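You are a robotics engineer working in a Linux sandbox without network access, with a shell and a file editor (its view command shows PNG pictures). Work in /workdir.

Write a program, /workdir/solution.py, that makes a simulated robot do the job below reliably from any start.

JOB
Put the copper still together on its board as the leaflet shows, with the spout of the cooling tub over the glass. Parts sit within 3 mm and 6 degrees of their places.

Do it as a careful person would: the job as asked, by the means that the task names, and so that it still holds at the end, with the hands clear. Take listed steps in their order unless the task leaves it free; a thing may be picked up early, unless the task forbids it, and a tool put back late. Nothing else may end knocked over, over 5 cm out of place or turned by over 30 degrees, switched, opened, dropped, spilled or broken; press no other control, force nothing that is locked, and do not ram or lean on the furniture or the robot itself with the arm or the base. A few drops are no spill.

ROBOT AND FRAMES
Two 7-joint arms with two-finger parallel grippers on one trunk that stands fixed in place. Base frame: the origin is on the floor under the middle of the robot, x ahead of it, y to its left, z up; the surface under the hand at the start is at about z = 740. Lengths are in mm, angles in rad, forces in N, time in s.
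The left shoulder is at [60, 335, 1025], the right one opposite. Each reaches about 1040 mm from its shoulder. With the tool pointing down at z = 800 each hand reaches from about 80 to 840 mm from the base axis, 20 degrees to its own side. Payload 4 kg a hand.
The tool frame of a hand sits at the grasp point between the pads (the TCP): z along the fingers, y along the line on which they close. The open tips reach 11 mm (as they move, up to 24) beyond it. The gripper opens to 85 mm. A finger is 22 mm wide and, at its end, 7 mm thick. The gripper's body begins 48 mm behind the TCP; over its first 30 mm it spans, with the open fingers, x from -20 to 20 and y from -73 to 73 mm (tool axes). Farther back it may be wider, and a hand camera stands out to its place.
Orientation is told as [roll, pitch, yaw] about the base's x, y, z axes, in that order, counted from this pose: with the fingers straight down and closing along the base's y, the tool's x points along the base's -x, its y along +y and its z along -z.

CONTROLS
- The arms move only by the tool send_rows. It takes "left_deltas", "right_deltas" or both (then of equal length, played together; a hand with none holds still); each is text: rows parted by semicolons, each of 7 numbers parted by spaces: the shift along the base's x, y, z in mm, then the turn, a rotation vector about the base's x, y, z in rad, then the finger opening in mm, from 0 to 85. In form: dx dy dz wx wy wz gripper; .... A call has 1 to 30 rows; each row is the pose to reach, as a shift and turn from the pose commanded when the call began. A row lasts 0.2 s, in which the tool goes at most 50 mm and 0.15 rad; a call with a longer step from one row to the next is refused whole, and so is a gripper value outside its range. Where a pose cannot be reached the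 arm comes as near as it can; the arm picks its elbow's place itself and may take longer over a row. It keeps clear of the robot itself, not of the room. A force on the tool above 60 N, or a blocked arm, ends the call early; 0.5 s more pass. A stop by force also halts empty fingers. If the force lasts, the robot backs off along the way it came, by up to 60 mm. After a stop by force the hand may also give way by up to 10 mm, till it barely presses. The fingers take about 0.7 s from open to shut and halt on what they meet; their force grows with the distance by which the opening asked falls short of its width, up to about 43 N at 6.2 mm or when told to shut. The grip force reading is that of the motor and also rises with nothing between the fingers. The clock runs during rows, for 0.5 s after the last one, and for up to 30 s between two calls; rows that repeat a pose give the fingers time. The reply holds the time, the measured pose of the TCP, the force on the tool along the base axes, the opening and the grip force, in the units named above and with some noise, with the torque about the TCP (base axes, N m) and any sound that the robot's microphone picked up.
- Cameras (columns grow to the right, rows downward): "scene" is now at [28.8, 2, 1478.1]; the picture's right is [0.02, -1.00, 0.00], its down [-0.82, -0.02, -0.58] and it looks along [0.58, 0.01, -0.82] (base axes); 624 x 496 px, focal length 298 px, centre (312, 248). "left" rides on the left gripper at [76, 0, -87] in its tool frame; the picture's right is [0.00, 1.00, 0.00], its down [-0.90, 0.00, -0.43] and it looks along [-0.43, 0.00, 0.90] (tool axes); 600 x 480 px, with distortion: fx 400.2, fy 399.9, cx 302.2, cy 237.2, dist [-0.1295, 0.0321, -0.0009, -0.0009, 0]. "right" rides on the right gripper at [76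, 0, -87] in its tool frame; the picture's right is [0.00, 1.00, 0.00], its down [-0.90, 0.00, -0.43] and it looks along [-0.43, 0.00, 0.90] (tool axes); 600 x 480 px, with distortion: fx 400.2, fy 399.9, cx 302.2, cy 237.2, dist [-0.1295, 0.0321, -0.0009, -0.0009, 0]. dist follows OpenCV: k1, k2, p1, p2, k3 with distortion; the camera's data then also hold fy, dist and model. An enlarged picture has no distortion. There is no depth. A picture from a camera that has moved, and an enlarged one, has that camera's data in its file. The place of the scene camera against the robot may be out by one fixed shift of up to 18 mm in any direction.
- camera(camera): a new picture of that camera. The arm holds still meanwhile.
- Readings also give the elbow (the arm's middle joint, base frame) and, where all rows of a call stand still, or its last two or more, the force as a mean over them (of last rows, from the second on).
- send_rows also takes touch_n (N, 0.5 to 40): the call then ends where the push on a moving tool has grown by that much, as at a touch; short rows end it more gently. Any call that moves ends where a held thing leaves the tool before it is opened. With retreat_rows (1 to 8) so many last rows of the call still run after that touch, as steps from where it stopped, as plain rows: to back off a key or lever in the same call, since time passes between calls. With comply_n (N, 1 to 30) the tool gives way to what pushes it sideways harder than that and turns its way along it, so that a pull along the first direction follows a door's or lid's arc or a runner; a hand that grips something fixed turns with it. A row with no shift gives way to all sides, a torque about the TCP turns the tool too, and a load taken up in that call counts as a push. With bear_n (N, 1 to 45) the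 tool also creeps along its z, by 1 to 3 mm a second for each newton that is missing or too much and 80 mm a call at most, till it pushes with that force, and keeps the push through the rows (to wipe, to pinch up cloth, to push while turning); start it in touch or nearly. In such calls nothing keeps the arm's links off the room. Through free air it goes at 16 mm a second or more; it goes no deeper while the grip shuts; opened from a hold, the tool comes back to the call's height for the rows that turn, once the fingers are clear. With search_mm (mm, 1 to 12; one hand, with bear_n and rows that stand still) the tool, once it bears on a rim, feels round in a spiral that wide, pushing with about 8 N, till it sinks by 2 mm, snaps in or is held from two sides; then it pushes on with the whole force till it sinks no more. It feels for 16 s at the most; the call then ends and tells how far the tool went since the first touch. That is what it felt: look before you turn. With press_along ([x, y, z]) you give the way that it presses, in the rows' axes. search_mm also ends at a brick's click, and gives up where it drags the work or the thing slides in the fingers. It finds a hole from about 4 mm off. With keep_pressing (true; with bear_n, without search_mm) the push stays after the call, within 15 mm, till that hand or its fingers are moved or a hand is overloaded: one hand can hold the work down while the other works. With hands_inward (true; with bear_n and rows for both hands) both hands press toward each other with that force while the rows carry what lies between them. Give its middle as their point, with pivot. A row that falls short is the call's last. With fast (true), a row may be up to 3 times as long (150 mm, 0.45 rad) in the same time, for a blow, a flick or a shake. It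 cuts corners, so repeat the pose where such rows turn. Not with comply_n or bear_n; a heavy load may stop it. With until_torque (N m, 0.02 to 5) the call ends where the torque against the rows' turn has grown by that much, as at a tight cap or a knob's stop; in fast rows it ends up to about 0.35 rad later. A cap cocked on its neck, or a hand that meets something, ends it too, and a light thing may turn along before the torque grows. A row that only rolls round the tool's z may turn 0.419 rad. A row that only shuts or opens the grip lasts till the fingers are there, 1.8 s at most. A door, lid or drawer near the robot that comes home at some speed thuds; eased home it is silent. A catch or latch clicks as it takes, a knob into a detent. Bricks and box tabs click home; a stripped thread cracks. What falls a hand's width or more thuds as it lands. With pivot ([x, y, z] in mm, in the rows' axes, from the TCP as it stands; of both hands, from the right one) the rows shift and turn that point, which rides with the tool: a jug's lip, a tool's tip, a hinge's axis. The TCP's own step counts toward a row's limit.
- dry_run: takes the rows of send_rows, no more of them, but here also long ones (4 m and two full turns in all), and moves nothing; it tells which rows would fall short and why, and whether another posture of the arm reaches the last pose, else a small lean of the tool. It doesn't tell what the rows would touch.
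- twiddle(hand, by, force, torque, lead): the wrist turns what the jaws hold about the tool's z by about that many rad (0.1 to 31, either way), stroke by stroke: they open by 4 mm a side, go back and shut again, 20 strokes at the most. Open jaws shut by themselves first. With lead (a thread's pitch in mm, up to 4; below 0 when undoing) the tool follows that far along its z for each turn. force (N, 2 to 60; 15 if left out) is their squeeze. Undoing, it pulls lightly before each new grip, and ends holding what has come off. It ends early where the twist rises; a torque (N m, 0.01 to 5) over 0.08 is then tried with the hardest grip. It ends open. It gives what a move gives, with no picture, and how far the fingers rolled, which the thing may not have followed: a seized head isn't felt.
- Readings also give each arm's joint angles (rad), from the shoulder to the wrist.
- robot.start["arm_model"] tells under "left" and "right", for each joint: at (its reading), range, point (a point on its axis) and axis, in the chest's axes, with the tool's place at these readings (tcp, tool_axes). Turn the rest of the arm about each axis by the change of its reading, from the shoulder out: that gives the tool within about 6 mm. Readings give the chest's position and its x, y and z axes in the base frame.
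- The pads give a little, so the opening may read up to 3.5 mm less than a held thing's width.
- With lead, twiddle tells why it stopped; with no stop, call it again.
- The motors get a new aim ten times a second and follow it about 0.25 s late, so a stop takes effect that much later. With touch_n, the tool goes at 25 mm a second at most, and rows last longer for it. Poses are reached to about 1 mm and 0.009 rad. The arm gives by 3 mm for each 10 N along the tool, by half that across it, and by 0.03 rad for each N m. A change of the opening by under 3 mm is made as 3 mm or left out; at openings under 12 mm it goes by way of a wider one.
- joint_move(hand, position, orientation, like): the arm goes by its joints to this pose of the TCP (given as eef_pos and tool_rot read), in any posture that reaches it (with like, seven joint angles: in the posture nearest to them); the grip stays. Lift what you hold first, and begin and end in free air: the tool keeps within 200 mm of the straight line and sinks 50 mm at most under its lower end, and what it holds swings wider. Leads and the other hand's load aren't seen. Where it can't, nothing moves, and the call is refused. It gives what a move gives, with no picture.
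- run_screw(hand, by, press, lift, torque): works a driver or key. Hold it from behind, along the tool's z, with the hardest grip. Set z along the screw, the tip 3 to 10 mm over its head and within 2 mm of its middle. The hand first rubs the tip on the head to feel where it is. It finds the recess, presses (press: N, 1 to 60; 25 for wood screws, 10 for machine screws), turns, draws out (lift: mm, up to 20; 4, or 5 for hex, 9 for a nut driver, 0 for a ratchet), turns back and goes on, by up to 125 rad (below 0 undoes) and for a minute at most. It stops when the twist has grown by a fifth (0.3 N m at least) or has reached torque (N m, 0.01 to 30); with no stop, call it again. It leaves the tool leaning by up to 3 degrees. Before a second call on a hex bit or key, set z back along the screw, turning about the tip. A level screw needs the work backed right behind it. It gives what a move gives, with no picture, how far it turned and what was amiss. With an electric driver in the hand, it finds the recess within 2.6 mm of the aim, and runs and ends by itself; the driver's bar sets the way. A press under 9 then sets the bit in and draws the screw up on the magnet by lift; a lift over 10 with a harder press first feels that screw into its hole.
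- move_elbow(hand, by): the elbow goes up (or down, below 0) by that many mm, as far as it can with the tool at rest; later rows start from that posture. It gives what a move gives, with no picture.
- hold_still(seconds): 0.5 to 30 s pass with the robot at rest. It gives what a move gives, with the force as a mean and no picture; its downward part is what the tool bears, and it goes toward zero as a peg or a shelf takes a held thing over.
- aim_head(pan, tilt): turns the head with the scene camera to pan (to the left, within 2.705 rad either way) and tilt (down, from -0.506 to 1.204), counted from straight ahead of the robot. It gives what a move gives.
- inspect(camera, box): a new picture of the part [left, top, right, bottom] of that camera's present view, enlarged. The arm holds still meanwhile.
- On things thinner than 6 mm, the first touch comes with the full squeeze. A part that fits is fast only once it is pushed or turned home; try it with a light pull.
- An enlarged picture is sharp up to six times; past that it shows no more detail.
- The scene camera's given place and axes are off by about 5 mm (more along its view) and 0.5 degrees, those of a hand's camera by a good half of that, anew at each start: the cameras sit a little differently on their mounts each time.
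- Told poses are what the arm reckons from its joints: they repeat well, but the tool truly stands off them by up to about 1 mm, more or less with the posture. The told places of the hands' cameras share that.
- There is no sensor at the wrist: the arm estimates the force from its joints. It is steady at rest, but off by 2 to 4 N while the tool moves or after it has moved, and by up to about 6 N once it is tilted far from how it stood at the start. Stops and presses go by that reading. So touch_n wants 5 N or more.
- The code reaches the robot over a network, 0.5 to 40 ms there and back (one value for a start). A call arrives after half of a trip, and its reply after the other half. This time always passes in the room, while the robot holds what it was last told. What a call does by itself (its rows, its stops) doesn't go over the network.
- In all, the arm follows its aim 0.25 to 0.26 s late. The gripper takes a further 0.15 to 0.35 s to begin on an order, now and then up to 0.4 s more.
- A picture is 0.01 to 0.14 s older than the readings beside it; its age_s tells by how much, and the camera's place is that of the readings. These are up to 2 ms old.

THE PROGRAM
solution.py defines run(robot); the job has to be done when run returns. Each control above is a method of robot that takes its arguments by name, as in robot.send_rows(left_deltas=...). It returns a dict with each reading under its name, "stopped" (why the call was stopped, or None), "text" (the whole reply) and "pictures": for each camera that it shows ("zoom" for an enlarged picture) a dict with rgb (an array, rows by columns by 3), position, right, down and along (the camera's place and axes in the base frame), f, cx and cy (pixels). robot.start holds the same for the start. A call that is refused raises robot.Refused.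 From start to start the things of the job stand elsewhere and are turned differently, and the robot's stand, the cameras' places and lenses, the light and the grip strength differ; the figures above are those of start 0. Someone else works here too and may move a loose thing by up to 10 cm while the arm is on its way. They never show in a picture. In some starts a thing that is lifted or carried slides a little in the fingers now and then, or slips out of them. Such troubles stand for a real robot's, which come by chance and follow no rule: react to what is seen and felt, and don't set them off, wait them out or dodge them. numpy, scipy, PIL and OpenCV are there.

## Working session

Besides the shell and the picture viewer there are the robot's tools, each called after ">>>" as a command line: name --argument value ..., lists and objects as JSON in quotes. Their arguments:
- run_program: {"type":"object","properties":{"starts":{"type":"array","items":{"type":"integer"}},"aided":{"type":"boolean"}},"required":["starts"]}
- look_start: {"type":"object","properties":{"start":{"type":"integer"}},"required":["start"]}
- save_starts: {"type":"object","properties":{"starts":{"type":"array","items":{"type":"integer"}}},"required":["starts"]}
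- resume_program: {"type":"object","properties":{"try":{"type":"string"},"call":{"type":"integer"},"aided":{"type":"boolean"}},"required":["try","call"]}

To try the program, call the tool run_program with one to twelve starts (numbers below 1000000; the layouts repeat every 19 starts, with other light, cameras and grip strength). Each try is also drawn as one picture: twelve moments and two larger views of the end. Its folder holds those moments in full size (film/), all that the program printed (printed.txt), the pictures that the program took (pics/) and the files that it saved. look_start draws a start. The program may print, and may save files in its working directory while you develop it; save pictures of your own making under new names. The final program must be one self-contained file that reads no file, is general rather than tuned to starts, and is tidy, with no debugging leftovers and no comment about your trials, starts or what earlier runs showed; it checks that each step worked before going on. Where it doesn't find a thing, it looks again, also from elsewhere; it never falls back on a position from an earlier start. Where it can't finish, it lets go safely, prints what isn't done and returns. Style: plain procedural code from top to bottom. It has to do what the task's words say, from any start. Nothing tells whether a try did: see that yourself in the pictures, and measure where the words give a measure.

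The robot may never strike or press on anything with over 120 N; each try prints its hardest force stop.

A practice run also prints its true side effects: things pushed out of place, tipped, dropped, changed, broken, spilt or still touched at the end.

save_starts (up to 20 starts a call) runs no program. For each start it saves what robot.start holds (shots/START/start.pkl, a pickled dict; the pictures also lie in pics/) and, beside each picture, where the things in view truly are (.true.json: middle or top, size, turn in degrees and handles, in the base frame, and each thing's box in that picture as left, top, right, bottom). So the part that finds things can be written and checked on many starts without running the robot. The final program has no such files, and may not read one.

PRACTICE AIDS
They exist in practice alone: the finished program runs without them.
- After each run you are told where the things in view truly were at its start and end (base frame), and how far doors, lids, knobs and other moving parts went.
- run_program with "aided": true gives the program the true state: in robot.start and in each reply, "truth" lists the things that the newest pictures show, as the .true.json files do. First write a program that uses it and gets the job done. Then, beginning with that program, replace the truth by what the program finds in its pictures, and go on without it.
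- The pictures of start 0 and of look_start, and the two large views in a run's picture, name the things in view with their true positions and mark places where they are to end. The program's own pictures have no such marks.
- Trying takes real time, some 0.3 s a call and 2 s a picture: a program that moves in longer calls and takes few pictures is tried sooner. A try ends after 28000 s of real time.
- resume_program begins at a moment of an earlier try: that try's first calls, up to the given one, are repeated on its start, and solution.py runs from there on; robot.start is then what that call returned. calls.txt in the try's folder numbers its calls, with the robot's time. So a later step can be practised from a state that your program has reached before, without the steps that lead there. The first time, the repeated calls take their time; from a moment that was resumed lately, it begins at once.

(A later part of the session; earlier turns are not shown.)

```bash
cd /workdir && cat src/e_steps.py
```

```text
# ---------------------------------------------------------------- taking and placing

# The ways to hold each part, the best first: the width between the pads, the point between them, their slope,
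# and the turns in degrees about the part's axis that lead to such grips from one that closes along x.
ACROSS = range(0, 180, 15)
GRIPS = {
    "burner": [(45.5, (0, 0, 17), 0, ACROSS)],
    "tripod": [(8.1, (45.2, 0, 47), 0, (45, 60, 75, 165, 180, 195, 285, 300, 315)),
               (9.5, (44.5, 0, 53), 0, (60, 180, 300)), (8.8, (0, 52, 22), 0, (30, 150, 270))],
    "boiler": [(58, (0, 0, 78.5), 0, ACROSS), (58, (0, 0, 83), 0, ACROSS)],
    "sieve": [(13, (0, 0, 30), 0, ACROSS), (3.6, (17, 0, 1.8), 1.57, EVERY_TURN)],
    "head": [(24, (0, 0, 69), 0, ACROSS)],
    "glass": [(39, (0, 0, 33), 0, ACROSS)],
    "tub": [(5.2, (45.7, 0, 70), 0.05, EVERY_TURN), (7, (45.5, 0, 81), 0.05, EVERY_TURN)],
    "coil": [(24, (0, 0, 95), 0, ACROSS)],
    "neck": [(11.5, (0, 0, 70.5), 0, (90,)), (15.8, (-49, 0, 92), 0, (0,)), (11.5, (0, 0, 70.5), -1.41, (0,)),
             (11.5, (75, 0, 30), 0, (0,)), (15.8, (-49, 0, 96), 0, (0,))],
    "thermometer": [(30, (0, 0, 23), 0, ACROSS)]}
GAPE = 12  # how much wider than a part the fingers are on their way to it

placings = dict.fromkeys(SEATS, 0)


def pinches(name, awkward, chance):
    """Each (width, frames between the pads that close along x, cost) in which the part may be gripped.

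    A part that lies awkwardly may also be gripped across any two opposite faces.
    """
    found = [(width, [spin(angle) @ frame(point, (0, slope, 0)) for angle in np.radians(degrees)], 3 * min(rank, 2))
             for rank, (width, point, slope, degrees) in enumerate(GRIPS[kind(name)])]
    mesh, others = mesh_of(name), {}
    spots, normals = mesh["spots"], mesh["normals"][mesh["spot_quads"]]
    for k in chance.permutation(np.flatnonzero(np.abs(normals @ things[name][2, :3]) < 0.6))[:120 * awkward]:
        depth, aside = (spots[k] - spots) @ normals[k], norm(np.cross(spots[k] - spots, normals[k]), axis=1)
        behind = depth[(normals @ normals[k] < -0.97) & (aside < 3) & (depth > 3) & (depth < 77)]
        if len(behind):
            width, turn = chance.choice(behind), Rotation.align_vectors(normals[k], (1, 0, 0))[0].as_rotvec()
            others.setdefault(2 * round(width / 2), []).append(frame(spots[k] - width / 2 * normals[k], turn))
    return found + [(width, frames, 9) for width, frames in others.items()]


def grips(name, awkward, width, frames):
    """The hand's poses in the part's frame for these pinches, coming from about above as it lies, and their costs."""
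    sides, slants, overlaps, offsets = np.reshape(np.meshgrid(
        (90, -90), range(-180, 180, 10), (2, 5, 8, 12, 17), (-7, 0, 7) if awkward else 0), (4, -1))
    fan = hand_poses((0, 0, 0), np.radians(np.c_[0 * sides, slants, sides]))
    fan[:, :3, 3] = (overlaps - tip(width))[:, None] * fan[:, :3, 2] + offsets[:, None] * fan[:, :3, 0]
    holds = np.array(frames)[:, None] @ fan
    lean, skew = tilt(things[name] @ holds, -UP), (things[name] @ holds)[..., 2, 1]
    keep = (lean < 1.25) & (np.abs(skew) < 0.6)
    return holds[keep], (6 / overlaps + np.abs(offsets) / 5 + 4 * lean ** 2 + 8 * skew ** 2)[keep]


def crowding(hand, poses, points, maps):
    """A cost that grows as the hand, here or on its way out, comes near to things, and is infinite at a touch."""
    near = np.maximum(rises(hand, poses, points, maps), rises(hand, backed(poses, 50), points, maps))
    near = near > -np.array([[1], [2.5], [2.5], [2.5]])
    return np.where(near[0], np.inf, 4 * near[1] + 1.5 * near[2] + 0.5 * near[3])


def ways_to_hold(name, maps, awkward, chance):
    """Each (hand, width, poses of that hand in the part's frame, costs) in which the part can be taken."""
    mesh, ways = mesh_of(name), []
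    body = np.vstack([mesh["spots"][:1500], mesh["points"]])
    for width, frames, price in pinches(name, awkward, chance):
        every, prices = grips(name, awkward, width, frames)
        points = hand_points(width, min(width + GAPE, 85))
        for hand in SIDES:
            poses = things[name] @ every
            costs = price + prices + 0.5 * parked(hand) + strain(hand, poses) + strain(hand, backed(poses, 70))
            some = np.flatnonzero(np.isfinite(costs))
            some = some[rises(hand, poses[some], points[::15], maps[:1])[0] < -1]
            some = some[[not fouls(place(inv(hold), body), width) for hold in every[some]]]
            costs = costs[some] + crowding(hand, poses[some], points, maps)
            if np.isfinite(costs).any():
                ways.append((hand, width, every[some][np.isfinite(costs)], costs[np.isfinite(costs)]))
    return sorted(ways, key=lambda way: way[3].min())[:12]


def ways_to_lie(name, pose):
    """Attitudes in which to let go of a part on the table, their costs, and whether it then stands upright.

    The best is that it comes to rest upright, or if it cannot stand, with the right side up for its way to the still.
    """
    mesh = mesh_of(name)
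    hinge = np.cross(next((-hold[2, :3] for _, hold in held.values()), pose[2, :3]), UP)
    hinge = np.eye(3)[0] if name == "neck" or norm(hinge) < 0.2 else unit(hinge)
    best = {"neck": -90 * np.sign(things["board"][0, 1]), "thermometer": 50}.get(name, 0)
    leans = np.arange(-180, 181, 5)
    attitudes = [lying(mesh, frame(turn=lean * hinge)) for lean in np.radians(leans)]
    heights = np.array([place(attitude, mesh["spots"].mean(0))[2] for attitude in attitudes])
    ends = np.arange(len(leans))
    for _ in leans:
        nearby = np.clip(ends + np.arange(-2, 3)[:, None], 0, len(leans) - 1)
        ends = nearby[np.argmin(heights[nearby], 0), np.arange(len(leans))]
    misses = np.abs(leans[ends] - best)
    worst = np.maximum.reduce([np.roll(misses, shift) for shift in range(-2, 3)])
    costs = worst / 5 + (heights - heights[ends]) / 4
    return [(attitudes[k], costs[k], leans[ends[k]] == 0)
            for k in np.argsort(costs) if leans[k] > -100 and (ends[k] == k or leans[k] % 20 == 0)]


def retaking(name, goals, maps):
    """The cost of reaching for a part that lies so, with the hand slanting in from the part's top."""
    spots = (goals @ frame(GRIPS[kind(name)][-1][1]))[:, :3, 3] * (1 - UP) + (TABLE + 50) * UP
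    yaws = np.arctan2(goals[:, 1, 2], goals[:, 0, 2])
    poses = hand_poses(spots, np.outer(yaws, UP) + (0, 0.95, 0))
    costs = [strain(hand, poses) + crowding(hand, poses, hand_points(60, 60), maps) for hand in SIDES]
    return np.minimum(np.min(costs, 0), 10)


def places_on_table(name, pose, maps):
    """For each attitude, poses in which to set a part down so that it is then easier to take, and their costs."""
    mesh, spots = mesh_of(name), table_spots(60)
    free = height_maps([mesh["radius"] + 25], name)[0].take(map_cells(spots)) < TABLE + 3
    spots = spots[free & on_table(spots, 100)]
    far = norm(spots - things["board"][:3, 3], axis=1) / 100 + norm(spots - pose[:3, 3], axis=1) / 200
    near = np.argsort(far)[:10]
    stands = np.reshape([turned(frame(spot), range(0, 360, 30)) for spot in spots[near]], (-1, 4, 4))
    for attitude, cost, upright in ways_to_lie(name, pose):
        goals = stands @ attitude
        costs = cost + np.repeat(far[near], 12) + (0 if upright else retaking(name, goals, maps))
        new = [np.greater(gap(goal, pose), (60, 0.7)).any() for goal in goals]
        if any(new):
            yield goals[new], costs[new]


def destinations(name, pose, maps, set_aside):
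    """Where the part may go, the best first: equally tilted poses, their costs and depth, the hand's steepest lean."""
    if not set_aside:
        depth = SEATS[name][2]
        yield seats(name), np.zeros(1), depth, 1.5 if name in RESTS else 0.55
        if name == "thermometer":
            yield seats(name, EVERY_TURN), np.zeros(1), depth, 1.5
    for goals, costs in places_on_table(name, pose, maps):
        yield goals, costs, 0, 1.45


def plan(name, doubt, set_aside=False):
    """Hand, width, grip, goal and depth of the easiest next move of the part; with doubt, of another easy one."""
    pose = next((tool(hand) @ hold for hand, (_, hold) in held.items()), things.get(name))
    maps, chance = height_maps((2, 6, 12, 20), name), np.random.default_rng(doubt)
    if held:
        ways = [(hand, openings[hand], inv(hold)[None], np.zeros(1)) for hand, (_, hold) in held.items()]
    else:
        ways = ways_to_hold(name, maps, doubt > 0 or tilt(pose) > 0.1, chance)
    lowest, move = np.inf, None
    for goals, goal_costs, depth, steepest in destinations(name, pose, maps, set_aside):
        goal_costs = goal_costs + doubt * chance.random(len(goals))
        for hand, width, holds, costs in ways:
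            points, placing = hand_points(width, width + 10), goals[0] @ holds
            lean, bottom = tilt(placing, -UP), (placing[:, 2, :3] @ points[::3].T).min(1) + placing[:, 2, 3]
            costs = costs + 5 * lean ** 2 + doubt * chance.random(len(costs))
            costs[(lean > steepest) | (bottom < TABLE + (1 if held else 3))] = np.inf
            some = np.argsort(costs)[:min(np.sum(costs + goal_costs.min() < lowest), 30000 // len(goals))]
            holds, placing = holds[some], goals[:, None] @ holds[some]
            cost = (costs[some] + goal_costs[:, None] + strain(hand, placing)
                    + np.maximum(strain(hand, raised(placing, depth + 30)), strain(hand, backed(placing, 55)))
                    + 0.15 * np.abs(posture(hand, placing)[4] - posture(hand, pose @ holds)[4]))
            order = np.argsort(cost, None)
            for first in range(0, len(order), 200):
                i, k = np.unravel_index(order[first:first + 200], cost.shape)
                if cost[i[0], k[0]] >= lowest:
                    break
                total = cost[i, k] + crowding(hand, placing[i, k], points, maps)
                if total.min() < lowest:
                    j = np.argmin(total)
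                    lowest, move = total[j], (hand, width, holds[k[j]], goals[i[j]], depth)
        if move and depth:
            break
    if not move:
        raise Trouble("there is no way to move the %s" % name)
    return move


def look_in_hand(robot, hand):
    """Corrects how the held part sits in the fingers: it may have stayed put, slid, or swung about the pads."""
    name, hold = held[hand]
    mesh, pose, others = mesh_of(name), tool(hand) @ hold, bodies()
    views = [hand_view(robot, hand, corners(mesh, pose))]
    shifts, pads = shifts_within(10, 1.2, tool(hand)[:3, ::2].T), tool(hand) @ frame((0, 0, tip(openings[hand]) - 8))
    firm = home_in(mesh, [pose], shifts_within(0), views, others, (0.3, 0.7, 0.15, 0.01, 0.002, 0.015), tool(hand))
    slid = home_in(mesh, [pose], shifts, views, others, (1, 0.7, 3, 0.02, 0.03, 0.03), tool(hand))
    options = [(1.12 * score_in(views, mesh, firm, others), firm), (score_in(views, mesh, slid, others), slid)]
    for swing in sorted(range(-84, 85, 12), key=abs):
        guesses = [pads @ frame(turn=(0, angle, 0)) @ inv(pads) @ pose for angle in np.radians(swing + np.r_[-6:7:3])]
        swung = home_in(mesh, guesses, shifts, views, others, (2, 1.5, 4, 0.06, 0.06, 0.06), pads)
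        options.append((0.85 * score_in(views, mesh, swung, others), swung))
        score, best = max(options, key=lambda option: option[0])
        if score > WELL_SEEN:
            break
    if score < 0.28:
        raise Trouble("the %s is not seen in the fingers" % name)
    held[hand] = name, inv(tool(hand)) @ best
    if np.greater(gap(held[hand][1], hold), (15, 0.15)).any():
        raise Trouble("the %s has turned in the fingers" % name)


def draw_out(robot, hand):
    """Slides a part that has just been gripped out from under whatever hangs over it."""
    name, hold = held[hand]
    points = corners(mesh_of(name), tool(hand) @ hold)
    roofs = np.vstack([place(pose, mesh["spots"][mesh["normals"][mesh["spot_quads"]] @ pose[2, :3] < -0.4])
                       for mesh, pose in bodies()])
    roofs = KDTree(roofs[roofs[:, 2] > points[:, 2].min() + 15, :2])
    for shift in sorted(shifts_within(60, 5), key=norm):
        if roofs.query((points + shift)[:, :2], distance_upper_bound=5)[0].min() > 2.5:
            if shift.any():
                follow(robot, hand, frame(shift + 4 * unit(shift) + UP) @ aims[hand], 4, touch_n=12)
            return


def take(robot, name, hand, width, grip):
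    mesh, planned = mesh_of(name), things[name]
    clear = tip(width) + 25 - corners(mesh, inv(grip))[:, 2].min()
    park(robot, but=hand)
    openings[hand] = min(width + GAPE, 85)
    travel(robot, hand, backed(planned @ grip, clear))
    for back, reach in ((clear, 12), (0, 4)):
        if not track(name, hand_view(robot, hand, corners(mesh, things[name])), reach):
            lose(name)
            raise Trouble("the %s is not where it was" % name)
        if np.greater(gap(things[name], planned), (8, 0.15)).any():
            raise Trouble("the %s has been moved" % name)
        follow(robot, hand, backed(things[name] @ grip, back), 10)
        if back:
            follow(robot, hand, things[name] @ grip, 5, touch_n=8)
            if gap(tool(hand), things[name] @ grip)[0] > 3:
                raise Trouble("the fingers met something on their way to the %s" % name)
    pause(robot)
    hold = inv(tool(hand)) @ things[name]
    set_fingers(robot, hand, 0)
    if abs(readings[hand + "_gripper_width"] - width) > 3.5:
        set_fingers(robot, hand, min(width + GAPE, 85))
        raise Trouble("the fingers missed the %s" % name)
    openings[hand], held[hand] = width, (name, hold)
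    del things[name]
    draw_out(robot, hand)
    rise(robot, hand, 20, 5)
    look_in_hand(robot, hand)


def let_go(robot, hand, by):
    name, hold = held.pop(hand)
    things[name] = tool(hand) @ hold
    set_fingers(robot, hand, min(openings[hand] + by, 85))
    follow(robot, hand, backed(aims[hand], 55), 10)


def set_down(robot, name, hand, goal):
    """Sets the held part down on the table, to be taken anew."""
    travel(robot, hand, raised(goal, 50) @ inv(held[hand][1]))
    follow(robot, hand, raised(aims[hand], -80), 4, touch_n=7)
    let_go(robot, hand, 24)
    lose(name)


def put_in(robot, name, hand, goal, depth):
    """Puts the held part into its seat."""
    travel(robot, hand, raised(goal, depth + 20) @ inv(held[hand][1]))
    look_in_hand(robot, hand)
    change = track_still(hand_view(robot, hand), [(mesh_of(name), tool(hand) @ held[hand][1])])
    if gap(change @ goal, goal)[0] > 8:
        raise Trouble("the board has been moved")
    goal = change @ goal
    by_datum = datum.get("board", things["board"]) @ inv(things["board"]) @ goal
    if gap(goal, by_datum)[0] < 3.5:
        goal = between(goal, by_datum, 0.5)  # so that the play of the joints does not add up to one side
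    seated = goal @ inv(held[hand][1])
    follow(robot, hand, raised(seated, depth + 12), 8)
    follow(robot, hand, raised(seated, depth + 4), 8)
    pause(robot)
    follow(robot, hand, raised(seated, -1.5), 2 if depth < 20 else 4, touch_n=15)
    for feeling in ({}, {"search_mm": 3}):
        if tool(hand)[2, 3] > seated[2, 3] + 2.5:
            datum.clear()  # the board may slide under the push
            send(robot, hand, np.array([aims[hand]] * 4), bear_n=14, press_along=[0, 0, -1], **feeling)
            aims[hand] = tool(hand)
    if abs(tool(hand)[2, 3] - seated[2, 3]) > 3.5:
        follow(robot, hand, raised(seated, depth + 20), 5)
        raise Trouble("the %s did not go in" % name)
    pause(robot)
    let_go(robot, hand, 10)


def back_off(robot):
    """Gets the empty hands clear after a step that went wrong."""
    for hand in SIDES:
        if hand not in held and not parked(hand):
            set_fingers(robot, hand, openings[hand])
            follow(robot, hand, backed(aims[hand], 40), 8, touch_n=15)


def take_stock(robot):
    """Takes back what is known of the parts that are no longer seen in their places."""
    for name in review(robot):
        if name not in built:
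            lose(name)
        elif SEATS[name][3] not in built:
            built.remove(name)


def advance(robot, name, doubt, set_aside):
    """One move of a part toward its seat, or the look that finds it sitting there."""
    if not held:
        if name not in missing:
            examine(robot, name)
        for lost in list(missing):
            find(robot, lost)
        if in_place(name, 1 + max(placings[name] - 1, 0) / 4):
            built.append(name)
            return
        if SEATS[name][3] in built:
            raise Trouble("the %s is under the %s" % (name, SEATS[name][3]))
        take(robot, name, *plan(name, doubt)[:3])
    hand, _, _, goal, depth = plan(name, doubt, set_aside)
    if depth:
        put_in(robot, name, hand, goal, depth)
        placings[name] += 1
    else:
        set_down(robot, name, hand, goal)


def assemble(robot):
    ends = [seats(name)[0] for name in ("tripod 1", "tripod 2")]
    if "tripod 1" in things and "tripod 2" in things:
        things["tripod 1"], things["tripod 2"] = sorted(
            (things["tripod 1"], things["tripod 2"]), key=lambda pose: gap(pose, ends[0])[0] - gap(pose, ends[1])[0])
    turns, mishap, tries_in_hand = dict.fromkeys(SEATS, 0), None, 0
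    while len(built) < len(SEATS):
        try:
            tries_in_hand = tries_in_hand + 1 if held else 0
            name = next(name for name in SEATS if name not in built)
            turns[name] += 1
            if turns[name] > 24:
                return
            if mishap:
                back_off(robot)
            if isinstance(mishap, Dropped):
                take_stock(robot)
            else:
                advance(robot, name, min(max(turns[name] - 3, 0), 12), tries_in_hand > 2)
                if len(built) == len(SEATS):
                    take_stock(robot)
            mishap = None
        except (Trouble, robot.Refused) as trouble:
            print("Trying again:", trouble)
            turns[name] += 8 * isinstance(trouble, Lost)
            mishap = trouble


def clear_hands(robot):
    """Sets down what is still held and takes the hands away."""
    for doubt in range(5):
        try:
            for hand, (name, _) in list(held.items()):
                if doubt < 3:
                    set_down(robot, name, hand, plan(name, doubt, set_aside=True)[3])
                else:
                    follow(robot, hand, raised(aims[hand], TABLE - aims[hand][2, 3]), 5, touch_n=7)
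                    let_go(robot, hand, 24)
            if doubt or len(built) < len(SEATS):
                back_off(robot)
            park(robot)
            return
        except (Trouble, robot.Refused) as trouble:
            print("Trying again:", trouble)
    print("The hands could not be taken away.")


def run(robot):
    readings.update(robot.start)
    for hand in SIDES:
        picture = robot.start["pictures"][hand]
        aims[hand], lenses[hand] = tool(hand), dict(picture, mount=inv(tool(hand)) @ told_pose(picture))
    for _ in range(3):
        try:
            survey(robot)
        except (Trouble, robot.Refused) as trouble:
            print("Trying again:", trouble)
        else:
            assemble(robot)
            break
    clear_hands(robot)
    undone = [name for name in SEATS if name not in built or not in_place(name, 1.15)]
    print("Not in place: " + ", ".join(undone) if undone else "The still is put together.")
```

```bash
cd /workdir && cat src/d_looking.py
```

```text
# ---------------------------------------------------------------- looking

# The leaflet's order. For each part: its place on the board, its turns there in degrees (none for a round part),
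# how deep it goes in, and the part that then comes over it.
SEATS = {
    "burner": ((-95, 0, 18), (), 6, "boiler"),
    "tripod 1": ((-95, 0, 18), (90, 210, 330), 8, "boiler"),
    "tripod 2": ((55, 0, 18), (60, 180, 300), 8, "tub"),
    "boiler": ((-95, 0, 64.5), (), 7, "head"),
    "sieve": ((-95, 0, 134), (), 16.5, "head"),
    "head": ((-95, 0, 140.5), (), 10, "neck"),
    "glass": ((133, 0, 18), (), 5, "tub"),
    "tub": ((55, 0, 64.5), (0,), 7, "coil"),
    "coil": ((55, 0, 76.7), (0,), 69.4, "neck"),
    "neck": ((-20, 0, 168.4), (0,), 12.3, "thermometer"),
    "thermometer": ((-69, 0, 255.8), (0,), 13, None)}
# What to search for, large things first: the step in mm, the turns to try, and the score that counts as found.
SEARCHES = {
    "board": (6, range(0, 360, 5), 0.3), "leaflet": (10, range(-135, -44, 3), 0.2),
    "bottle 1": (6, [0], 0.18), "bottle 2": (6, [0], 0.18),
    "pipe rest": (4, range(0, 360, 6), 0.34), "thermometer rest": (3, range(0, 90, 15), 0.34),
    "tub": (3, [0], 0.35), "boiler": (3, [0], 0.35), "coil": (3, range(0, 360, 90), 0.35), "head": (3, [0], 0.35),
    "neck": (3, range(0, 360, 4), 0.35), "tripod 1": (3, range(0, 120, 10), 0.35),
    "tripod 2": (3, range(0, 120, 10), 0.35), "burner": (2.5, [0], 0.42), "sieve": (2.5, [0], 0.35),
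    "thermometer": (2.5, [0], 0.42), "glass": (2.5, [0], 0.32)}
TALL = ("leaflet", "bottle 1", "bottle 2")
# Parts that may stand in a rest, and how high above the table they are then.
RESTS = {"neck": ("pipe rest", 8.0), "thermometer": ("thermometer rest", 5.2)}
# The turns about its own axis to try for a part that has fallen over and is not round.
TUMBLES = {"tripod": (0, 30, 60, 90), "coil": (0, 90, 180, 270), "neck": (-20, 0, 20, 160, 180, 200)}
EVERY_TURN = range(0, 360, 15)
SEEN, WELL_SEEN = 0.33, 0.42
# How far each camera may sit off its told place, along and about its axes.
MOUNT_SLACKS = {"scene": [12] * 3 + [0.008] * 3, "left": [3, 3, 6] + [0.005] * 3, "right": [3, 3, 6] + [0.005] * 3}
BOARD_SLACK = (6, 6, 6, 0.015, 0.015, 0.015)

lenses = {}
datum = {}  # the board's pose as all three cameras have agreed on it, for as long as it has surely stayed
built = []


def seats(name, degrees=None):
    """The poses in which the part belongs on the board."""
    return turned(things["board"] @ frame(SEATS[name][0]), degrees or SEATS[name][1] or EVERY_TURN)


def in_place(name, leeway=1.0):
    distance, angle = min((gap(seat, things[name]) for seat in seats(name)), key=lambda pair: pair[1])
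    return distance < 2.7 * leeway and (angle if SEATS[name][1] else tilt(things[name])) < 0.08 * leeway


def scene_view(robot):
    """The whole table from the head, put together from enlarged pictures."""
    park(robot)
    whole = robot.camera(camera="scene")["pictures"]["scene"]
    centre, size, f = np.array([whole["cx"], whole["cy"]]), np.array(whole["rgb"].shape[1::-1]), 900.0
    low = np.maximum(centre + whole["f"] * np.array([-1.15, -0.62]), 0)
    high = np.minimum(centre + whole["f"] * np.array([1.15, 0.46]), size)
    zoom = f / whole["f"]
    rgb = np.zeros((*((high - low) * zoom).astype(int)[::-1], 3), np.uint8)
    centre = (centre - low) * zoom
    counts = np.ceil((high - low) * zoom / size - 0.15).astype(int)
    xs, ys = (np.linspace(low[k], high[k], counts[k] + 1) for k in (0, 1))
    boxes = [np.clip((x0 - 2, y0 - 2, x1 + 3, y1 + 3), 0, np.tile(size, 2)).astype(int).tolist()
             for x0, x1 in zip(xs, xs[1:]) for y0, y1 in zip(ys, ys[1:])]
    for tile in [whole] + [robot.inspect(camera="scene", box=edges)["pictures"]["zoom"] for edges in boxes]:
        scale = f / tile["f"]
        shift = centre - 0.5 - scale * (np.array([tile["cx"], tile["cy"]]) - 0.5)
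        cv2.warpAffine(np.ascontiguousarray(tile["rgb"]), np.c_[scale * np.eye(2), shift], rgb.shape[1::-1], rgb,
                       cv2.INTER_CUBIC, cv2.BORDER_TRANSPARENT)
    return make_view(dict(whole, rgb=rgb, f=f, cx=centre[0], cy=centre[1]), "scene")


def hand_view(robot, hand, points=None):
    """A picture from the hand, enlarged to these points if any are given."""
    pause(robot)
    lens = lenses[hand]
    size = np.array(lens["rgb"].shape[1::-1])
    middle, half = size / 2, size / 2
    if points is not None:
        local = place(inv(tool(hand) @ lens["mount"] @ mounts[hand]), points)
        ray = np.clip(local[:, :2] / np.maximum(local[:, 2:], 10), -1, 1)
        square = np.sum(ray ** 2, 1, keepdims=True)
        at = lens["f"] * ray * (1 + lens["dist"][0] * square + lens["dist"][1] * square ** 2) + (lens["cx"], lens["cy"])
        low, high = np.clip([at.min(0), at.max(0)], 0, size)
        half = half * np.clip(np.max((high - low + 50) / size), 0.25, 1)
        middle = np.clip((low + high) / 2, half, size - half)
    reply = robot.inspect(camera=hand, box=np.r_[middle - half, middle + half].round().astype(int).tolist())
    width = round(readings[hand + "_gripper_width"])
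    view = make_view(reply["pictures"]["zoom"], hand, [(fingers(max(width - 1, 0), width + 2), tool(hand))])
    if hand not in greys:
        learn_grey([view])
    return view


def viewpoint(hand, target, distance, roll, maps):
    """The cost and the pose of the easiest look at the target, with the wrist's roll near the given one."""
    yaws, leans = np.meshgrid(np.radians(EVERY_TURN), np.linspace(-0.6, 0.6, 7))
    poses = hand_poses((0, 0, 0), np.stack([0 * yaws, leans, yaws], -1).reshape(-1, 3))
    poses[:, :3, 3] = target - place(poses @ lenses[hand]["mount"], distance * unit(np.array([0, -0.12, 1])))
    lift = np.maximum(rises(hand, poses, hand_points(85, 85), maps)[0] + 30, 0)
    poses[:, 2, 3] += lift
    cost = strain(hand, poses) + 6 * (leans.ravel() + 0.2) ** 2 + lift / 20 + 3 * (posture(hand, poses)[4] - roll) ** 2
    return cost.min() + norm(tool(hand)[:2, 3] - target[:2]) / 300, hand, poses[np.argmin(cost)]


def look_at(robot, target, distance, roll, points=None, hands=tuple(SIDES)):
    """A view of the target from the better placed hand, or None if neither gets there."""
    maps = height_maps([30])
    options = [viewpoint(hand, target, distance, roll, maps) for hand in hands]
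    for cost, hand, pose in sorted(options, key=lambda option: option[0]):
        if np.isfinite(cost):
            park(robot, but=hand)
            if cross_to(robot, hand, pose):
                return hand_view(robot, hand, points)
    return None


def track(name, view, reach, degrees=(0,)):
    """Corrects the place and the turn of a thing that is about where it should be; tells whether it was seen."""
    mesh, others = mesh_of(name), bodies(name)
    pose = home_in(mesh, turned(things[name], degrees), shifts_within(reach), [view], others, (2, 2, 0, 0, 0, 0.03))
    if score_in([view], mesh, pose, others) < SEEN:
        return False
    things[name] = pose
    return True


def track_rests(view):
    """Corrects the poses of the rests that this view shows; they are light and easily knocked."""
    for name, _ in RESTS.values():
        if name in things and colour_in(view, MESHES[name], things[name], bodies(name))[1] > 0.5:
            if not track(name, view, 8, (-3, 0, 3)):
                track(name, view, 40, range(-45, 45, 3))


def track_still(view, others):
    """Corrects the pose of the board with all that is built on it, and returns that correction."""
    board = things["board"]
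    whole = join(MESHES["board"], *[moved(mesh_of(name), inv(board) @ things[name]) for name in built])
    others = [*others, *bodies("board", *built)]
    for reach, degrees in ((5, [0]), (105, range(-20, 21, 2))):
        pose = home_in(whole, turned(board, degrees), shifts_within(reach), [view], others, (2, 2, 0, 0, 0, 0.01))
        if score_in([view], whole, pose, others) > 0.27:
            for name in ["board"] + built:
                things[name] = pose @ inv(board) @ things[name]
            return pose @ inv(board)
    raise Trouble("the board is not where it was")


def resting_spots(step, middle, radius, levels=(0, 18, 40, 65, 90, 115, 140, 170, 200, 230, 260)):
    """Spots on the table around a point, and in layers over it where there is something to lie on or in."""
    spots = table_spots(step)
    spots = spots[norm((spots - middle)[:, :2], axis=1) < radius]
    tops = height_maps([20], *TALL, *missing)[0].take(map_cells(spots))
    return np.vstack([spots[tops > TABLE + level - 10] + level * UP for level in levels])


def possible(name, poses):
    """Those of the poses in which the part's middle is over the table and it is not sunk into the board or a rest."""
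    ground = height_maps([2], *SEATS, *TALL)[0]
    spots = [place(pose, mesh_of(name)["spots"][:400]) for pose in poses]
    return [pose for pose, at in zip(poses, spots)
            if on_table(at.mean(0), 15) and np.mean(at[:, 2] > ground.take(map_cells(at)) - 7) > 0.7]


def search_upright(name, view, spots):
    """The pose of a thing that stands upright at one of these spots, or None."""
    step, degrees, least = SEARCHES[name]
    found = search(mesh_of(name), turned(np.eye(4), degrees), spots, step, view, bodies(name))
    if not found or found[0][0] < least:
        return None
    pose = found[0][1]
    rest, height = RESTS.get(name, (None, 0))
    if rest in things and gap(things[rest], pose)[0] < 25:
        pose[:3, 3] = things[rest][:3, 3] + height * UP
    return pose


def search_fallen(name, view, middle, radius):
    """The likeliest poses of a part that may lie in any way around this point."""
    mesh, spins, attitudes = mesh_of(name), TUMBLES.get(kind(name), [0]), []
    step = min(SEARCHES[name][0], mesh["radius"] * radius / 850)
    for lean in np.radians(range(0, 181, 15)):
        count = 40 if name == "neck" else int(24 * np.sin(lean)) + 1
        for own in np.radians(spins):
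            pose = lying(mesh, frame(turn=(lean, 0, 0)) @ spin(own))
            attitudes += [spin(yaw) @ pose for yaw in np.linspace(0, TURN, count, endpoint=False)]
    found = search(mesh, attitudes, resting_spots(step, middle, radius), step, view, bodies(name),
                   loose=True, strict=name == "thermometer")
    found.sort(key=lambda item: -item[0] / (300 + norm((place(item[1], mesh["middle"]) - middle)[:2])))
    return possible(name, [pose for score, pose in found if score > 0.18])


def read_dial(name, views):
    """Turns the thermometer so that its needle and ticks lie where the views show them; tells whether they do."""
    body = [(mesh_of(name), things[name])]
    poses = [things[name] @ spin(angle) for angle in np.radians(range(0, 360, 2))]
    pose = home_in(DIAL, poses, shifts_within(1.8, 0.3), views, body, (1, 1, 0, 0, 0, 0.03), per_mm=4)
    if score_in(views, DIAL, pose, body, 4) < WELL_SEEN:
        return False
    things[name] = pose
    return True


def read_mark(name, views):
    """Turns a part about its own axis so that its mark lies where the views show it; tells whether that was clear."""
    if name == "thermometer":
        return read_dial(name, views)
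    if kind(name) not in MARKS:
        return True
    mesh, mark = mesh_of(name), MARKS[kind(name)]
    period = 360 // len(SEATS[name][1])
    degrees = np.arange(0, period, 2)
    per_mm = 60 / norm(mark["points"][:, :2], axis=1).mean()
    others = [(other, pose) for other, pose in bodies(name) if gap(pose, things[name])[0] < 150 + other["radius"]]
    poses = [things[name] @ spin(angle) for angle in np.radians(degrees)]
    scores = np.array([score_in(views, mark, pose, [(mesh, pose), *others], per_mm) for pose in poses])
    best = np.argmax(scores)
    rival = scores[np.abs((degrees - degrees[best] + period / 2) % period - period / 2) > 24].max()
    if scores[best] > 0.25:
        things[name] = fit(mesh, poses[best], views, (1, 1, 0, 0, 0, 0.02), others, (5, 3))
    return scores[best] > max(2 * rival, 0.3)


def stand_upright(name, views):
    """Takes a part to stand exactly upright on the table, the board, its rest or its seat, if it nearly does."""
    pose = things[name].copy()
    floors = TABLE + np.array([0, 18, RESTS.get(name, (None, 0))[1], SEATS[name][0][2]])
    floor = floors[np.argmin(np.abs(floors - pose[2, 3]))]
    if tilt(pose) > 0.05 or abs(floor - pose[2, 3]) > 3:
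        return False
    middle = place(pose, mesh_of(name)["middle"])
    pose = spin(np.arctan2(pose[1, 0], pose[0, 0]))
    pose[:3, 3] = np.r_[(middle - place(pose, mesh_of(name)["middle"]))[:2], floor]
    things[name] = home_in(mesh_of(name), [pose], shifts_within(2), views, bodies(name), (2, 2, 0, 0, 0, 0.02))
    return True


def examine(robot, name, guesses=()):
    """Measures a part from close by, from more sides unless one is enough; tells whether it is there."""
    mesh, first, views, score = mesh_of(name), things[name], [], 0.0
    turn_known = name == "coil" and name not in missing and in_place(name, 2)  # its mark is faint inside the tub
    for roll in (None, 0, 2.1, -2.1):
        middle = place(things[name], mesh["middle"])
        around = middle + shifts_within(mesh["radius"] + 5, mesh["radius"] + 5, np.vstack([np.eye(3)[:2], 0.5 * UP]))
        near = [hand for hand in SIDES if norm(place(inv(tool(hand)), middle) - (0, 0, 90)) < 65]
        if roll is None:
            view = hand_view(robot, near[0], corners(mesh, things[name])) if near else None
        else:
            view = look_at(robot, middle, 200 + mesh["radius"], roll, around)
        if view is None:
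            continue
        views.append(view)
        if name in missing:
            track_rests(view)
        others, slack = bodies(name), (3, 3, 3, 0.05, 0.05, 0.05)
        guesses = [things[name], *guesses]
        if len(views) == 1:
            shifts, per_mm = shifts_within(4 if roll is None else 20), 1.2
        else:
            shifts, per_mm = shifts_within(18, 2, np.eye(3)), 0.75
            if score < 0.55 and (name in missing or score < SEEN):
                guesses += search_fallen(name, view, middle, 50)[:4]
        poses = [home_in(mesh, [guess], shifts, views, others, slack, per_mm=per_mm) for guess in guesses]
        poses = possible(name, poses) + [home_in(mesh, [first], shifts_within(2), views, others, slack)]
        scores = [score_in(views, mesh, pose, others, strict=True) for pose in poses]
        score, guesses = max(scores), [poses[k] for k in np.argsort(scores)[-2:-5:-1]]
        if score < 0.2 and name not in missing:
            break
        things[name] = poses[np.argmax(scores)]
        if score > SEEN:
            upright, marked = stand_upright(name, views), turn_known or read_mark(name, views)
            if marked and upright and score > WELL_SEEN:
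                break
            if name == "thermometer" and name in missing and tilt(things[name]) < 0.5 and not marked:
                score = 0.0  # a round thing that shows no dial is something else
    least = SEARCHES[name][2] if name in missing else SEEN
    if score < (least if possible(name, [things[name]]) else 0.6):
        lose(name)
        return False
    missing.pop(name, None)
    return True


def wide_views(robot, last):
    """Views to search in: from three sides around a point, from the head, and then from all over the table."""
    for roll in (0, 2.1, -2.1):
        view = look_at(robot, np.r_[last[:2], TABLE + 30], 420, roll)
        yield view, last, 130
        yield view, last, 250
    yield scene_view(robot), last, 2000
    for spot in sorted(table_spots(250), key=lambda spot: norm(spot - last)):
        yield look_at(robot, spot, 420, 0), spot, 250


def find(robot, name):
    """Looks for a lost part until it is found: in its seat, standing about, or fallen over."""
    mesh, last, ruled_out = mesh_of(name), missing[name], []
    for view, middle, radius in wide_views(robot, last):
        if view:
            track_rests(view)
        for way in ("standing", "seated", "fallen") if view else ():
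            if way == "standing":
                pose = search_upright(name, view, resting_spots(SEARCHES[name][0], middle, radius, (0, 18)))
                guesses = [] if pose is None else [pose]
            elif way == "seated":
                pose = home_in(mesh, seats(name)[:1], shifts_within(3), [view], bodies(name), (2, 2, 0, 0, 0, 0.03))
                guesses = [pose] if score_in([view], mesh, pose, bodies(name), strict=True) > SEEN else []
            else:
                guesses = search_fallen(name, view, middle, radius)
            guesses = [pose for pose in guesses if all(norm(place(pose, mesh["middle"]) - at) > 15 for at in ruled_out)]
            if guesses:
                things[name] = guesses[0]
                missing[name] = place(guesses[0], mesh["middle"])
                if examine(robot, name, guesses[1:4]):
                    return
                ruled_out.append(place(guesses[0], mesh["middle"]))
                missing[name] = last
    raise Lost("the %s is nowhere to be seen" % name)


def review(robot):
    """The parts that the head should see and does not see where they are thought to be."""
    scene, doubtful = scene_view(robot), []
    track_rests(scene)
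    for name in SEATS:
        if name in things and colour_in(scene, mesh_of(name), things[name], bodies(name))[1] > 0.4:
            mesh, others = mesh_of(name), bodies(name)
            pose = home_in(mesh, [things[name]], shifts_within(5), [scene], others, (2, 2, 1, 0, 0, 0.02))
            if score_in([scene], mesh, pose, others) < SEEN:
                doubtful.append(name)
    return doubtful


def sight_board(view, reach):
    """The pose that the board seems to have through a camera whose mount is not yet known, or None."""
    board, others = MESHES["board"], bodies("board")
    shifts = np.vstack([shifts_within(reach, 1.8) + depth * eye(view)[:3, 2] for depth in range(-15, 16, 5)])
    guesses = turned(things["board"], (-3, -1.5, 0, 1.5, 3))
    pose = home_in(board, guesses, shifts, [view], others, BOARD_SLACK, per_mm=0.8)
    return pose if score_in([view], board, pose, others) > SEEN else None


def reconcile(sightings):
    """Sets the cameras' mounts and the board's pose so that they agree with each (view, board's pose in it)."""
    board, first, matches = MESHES["board"], things["board"], []
    for view, pose in sightings:
        pose = fit(board, pose, [view], BOARD_SLACK, bodies("board"), (5, 3, 3))
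        points = outline(board, pose, view, count=80)[0]
        matches.append((view, points, pixels(view, place(inv(eye(view)) @ pose, points))))
    slacks = np.array([*MOUNT_SLACKS.values(), (30, 30, 0, 0, 0, 0.1)])

    def misses(amounts):
        *changes, shift = [frame(row[:3], row[3:]) for row in amounts.reshape(-1, 6) * slacks]
        mounts.update(zip(MOUNT_SLACKS, changes))
        things["board"] = first @ shift
        return np.concatenate([amounts] + [np.ravel(pixels(view, place(inv(eye(view)) @ first @ shift, points)) - at)
                                           for view, points, at in matches])

    misses(least_squares(misses, np.zeros(slacks.size), loss="soft_l1", f_scale=2).x)


def calibrate(robot, scene):
    """Corrects all three cameras' mounts from pictures of the board taken with the hands turned several ways."""
    sightings, before = [(scene, things["board"])], eye(scene)
    for hand, side in SIDES.items():
        for roll, along in zip(side * np.array([-2.1, -0.7, 0.7, 2.1]), (90, -90, 90, -90)):
            view = look_at(robot, place(things["board"], (along, 0, 18)), 260, roll, hands=[hand])
            pose = view and sight_board(view, 25 if sightings[1:] else 45)
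            if pose is not None:
                sightings.append((view, pose))
                things["board"] = frame((*pose[:2, 3], TABLE), (0, 0, np.arctan2(pose[1, 0], pose[0, 0])))
        if sightings[-1][0]["camera"] == hand:
            learn_grey([view for view, _ in sightings if view["camera"] == hand])
    if not sightings[1:]:
        raise Trouble("the hands do not see the board")
    for _ in range(3):
        reconcile(sightings)
        sightings = [(view, things["board"]) for view, _ in sightings]
    datum["board"] = things["board"]
    for name, pose in things.items():
        if name != "board":
            lens, middle = eye(scene)[:3, 3], place(pose, mesh_of(name)["middle"])
            ray = place(eye(scene) @ inv(before), middle) - lens
            things[name] = frame(lens + ray * (middle[2] - lens[2]) / ray[2] - middle) @ pose
    for name in things:
        if name not in ("board", *TALL):
            track(name, scene, 5)


def survey(robot):
    """Finds the table and all things on it."""
    table.update(pose=frame((600, 0, TABLE)), half=np.array([600, 1200]))
    for hand in SIDES:
        rise(robot, hand, max(rest_pose(hand)[2, 3] - tool(hand)[2, 3], 0), 38)
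    for pan, down in ((0.0, 0.98), (0.15, 0.9), (-0.15, 1.05)):
        readings.update(robot.aim_head(pan=pan, tilt=down))
        scene = scene_view(robot)
        learn_grey([scene])
        learn_table(scene)
        for name in [name for name in SEARCHES if name not in things]:
            pose = search_upright(name, scene, table_spots(SEARCHES[name][0]))
            if pose is not None:
                things[name] = pose
        if len(things) == len(SEARCHES):
            break
    if "board" not in things:
        raise Trouble("the board is nowhere to be seen")
    missing.update({name: things["board"][:3, 3] for name in SEATS if name not in things})
    calibrate(robot, scene)
    learn_table(scene)
```

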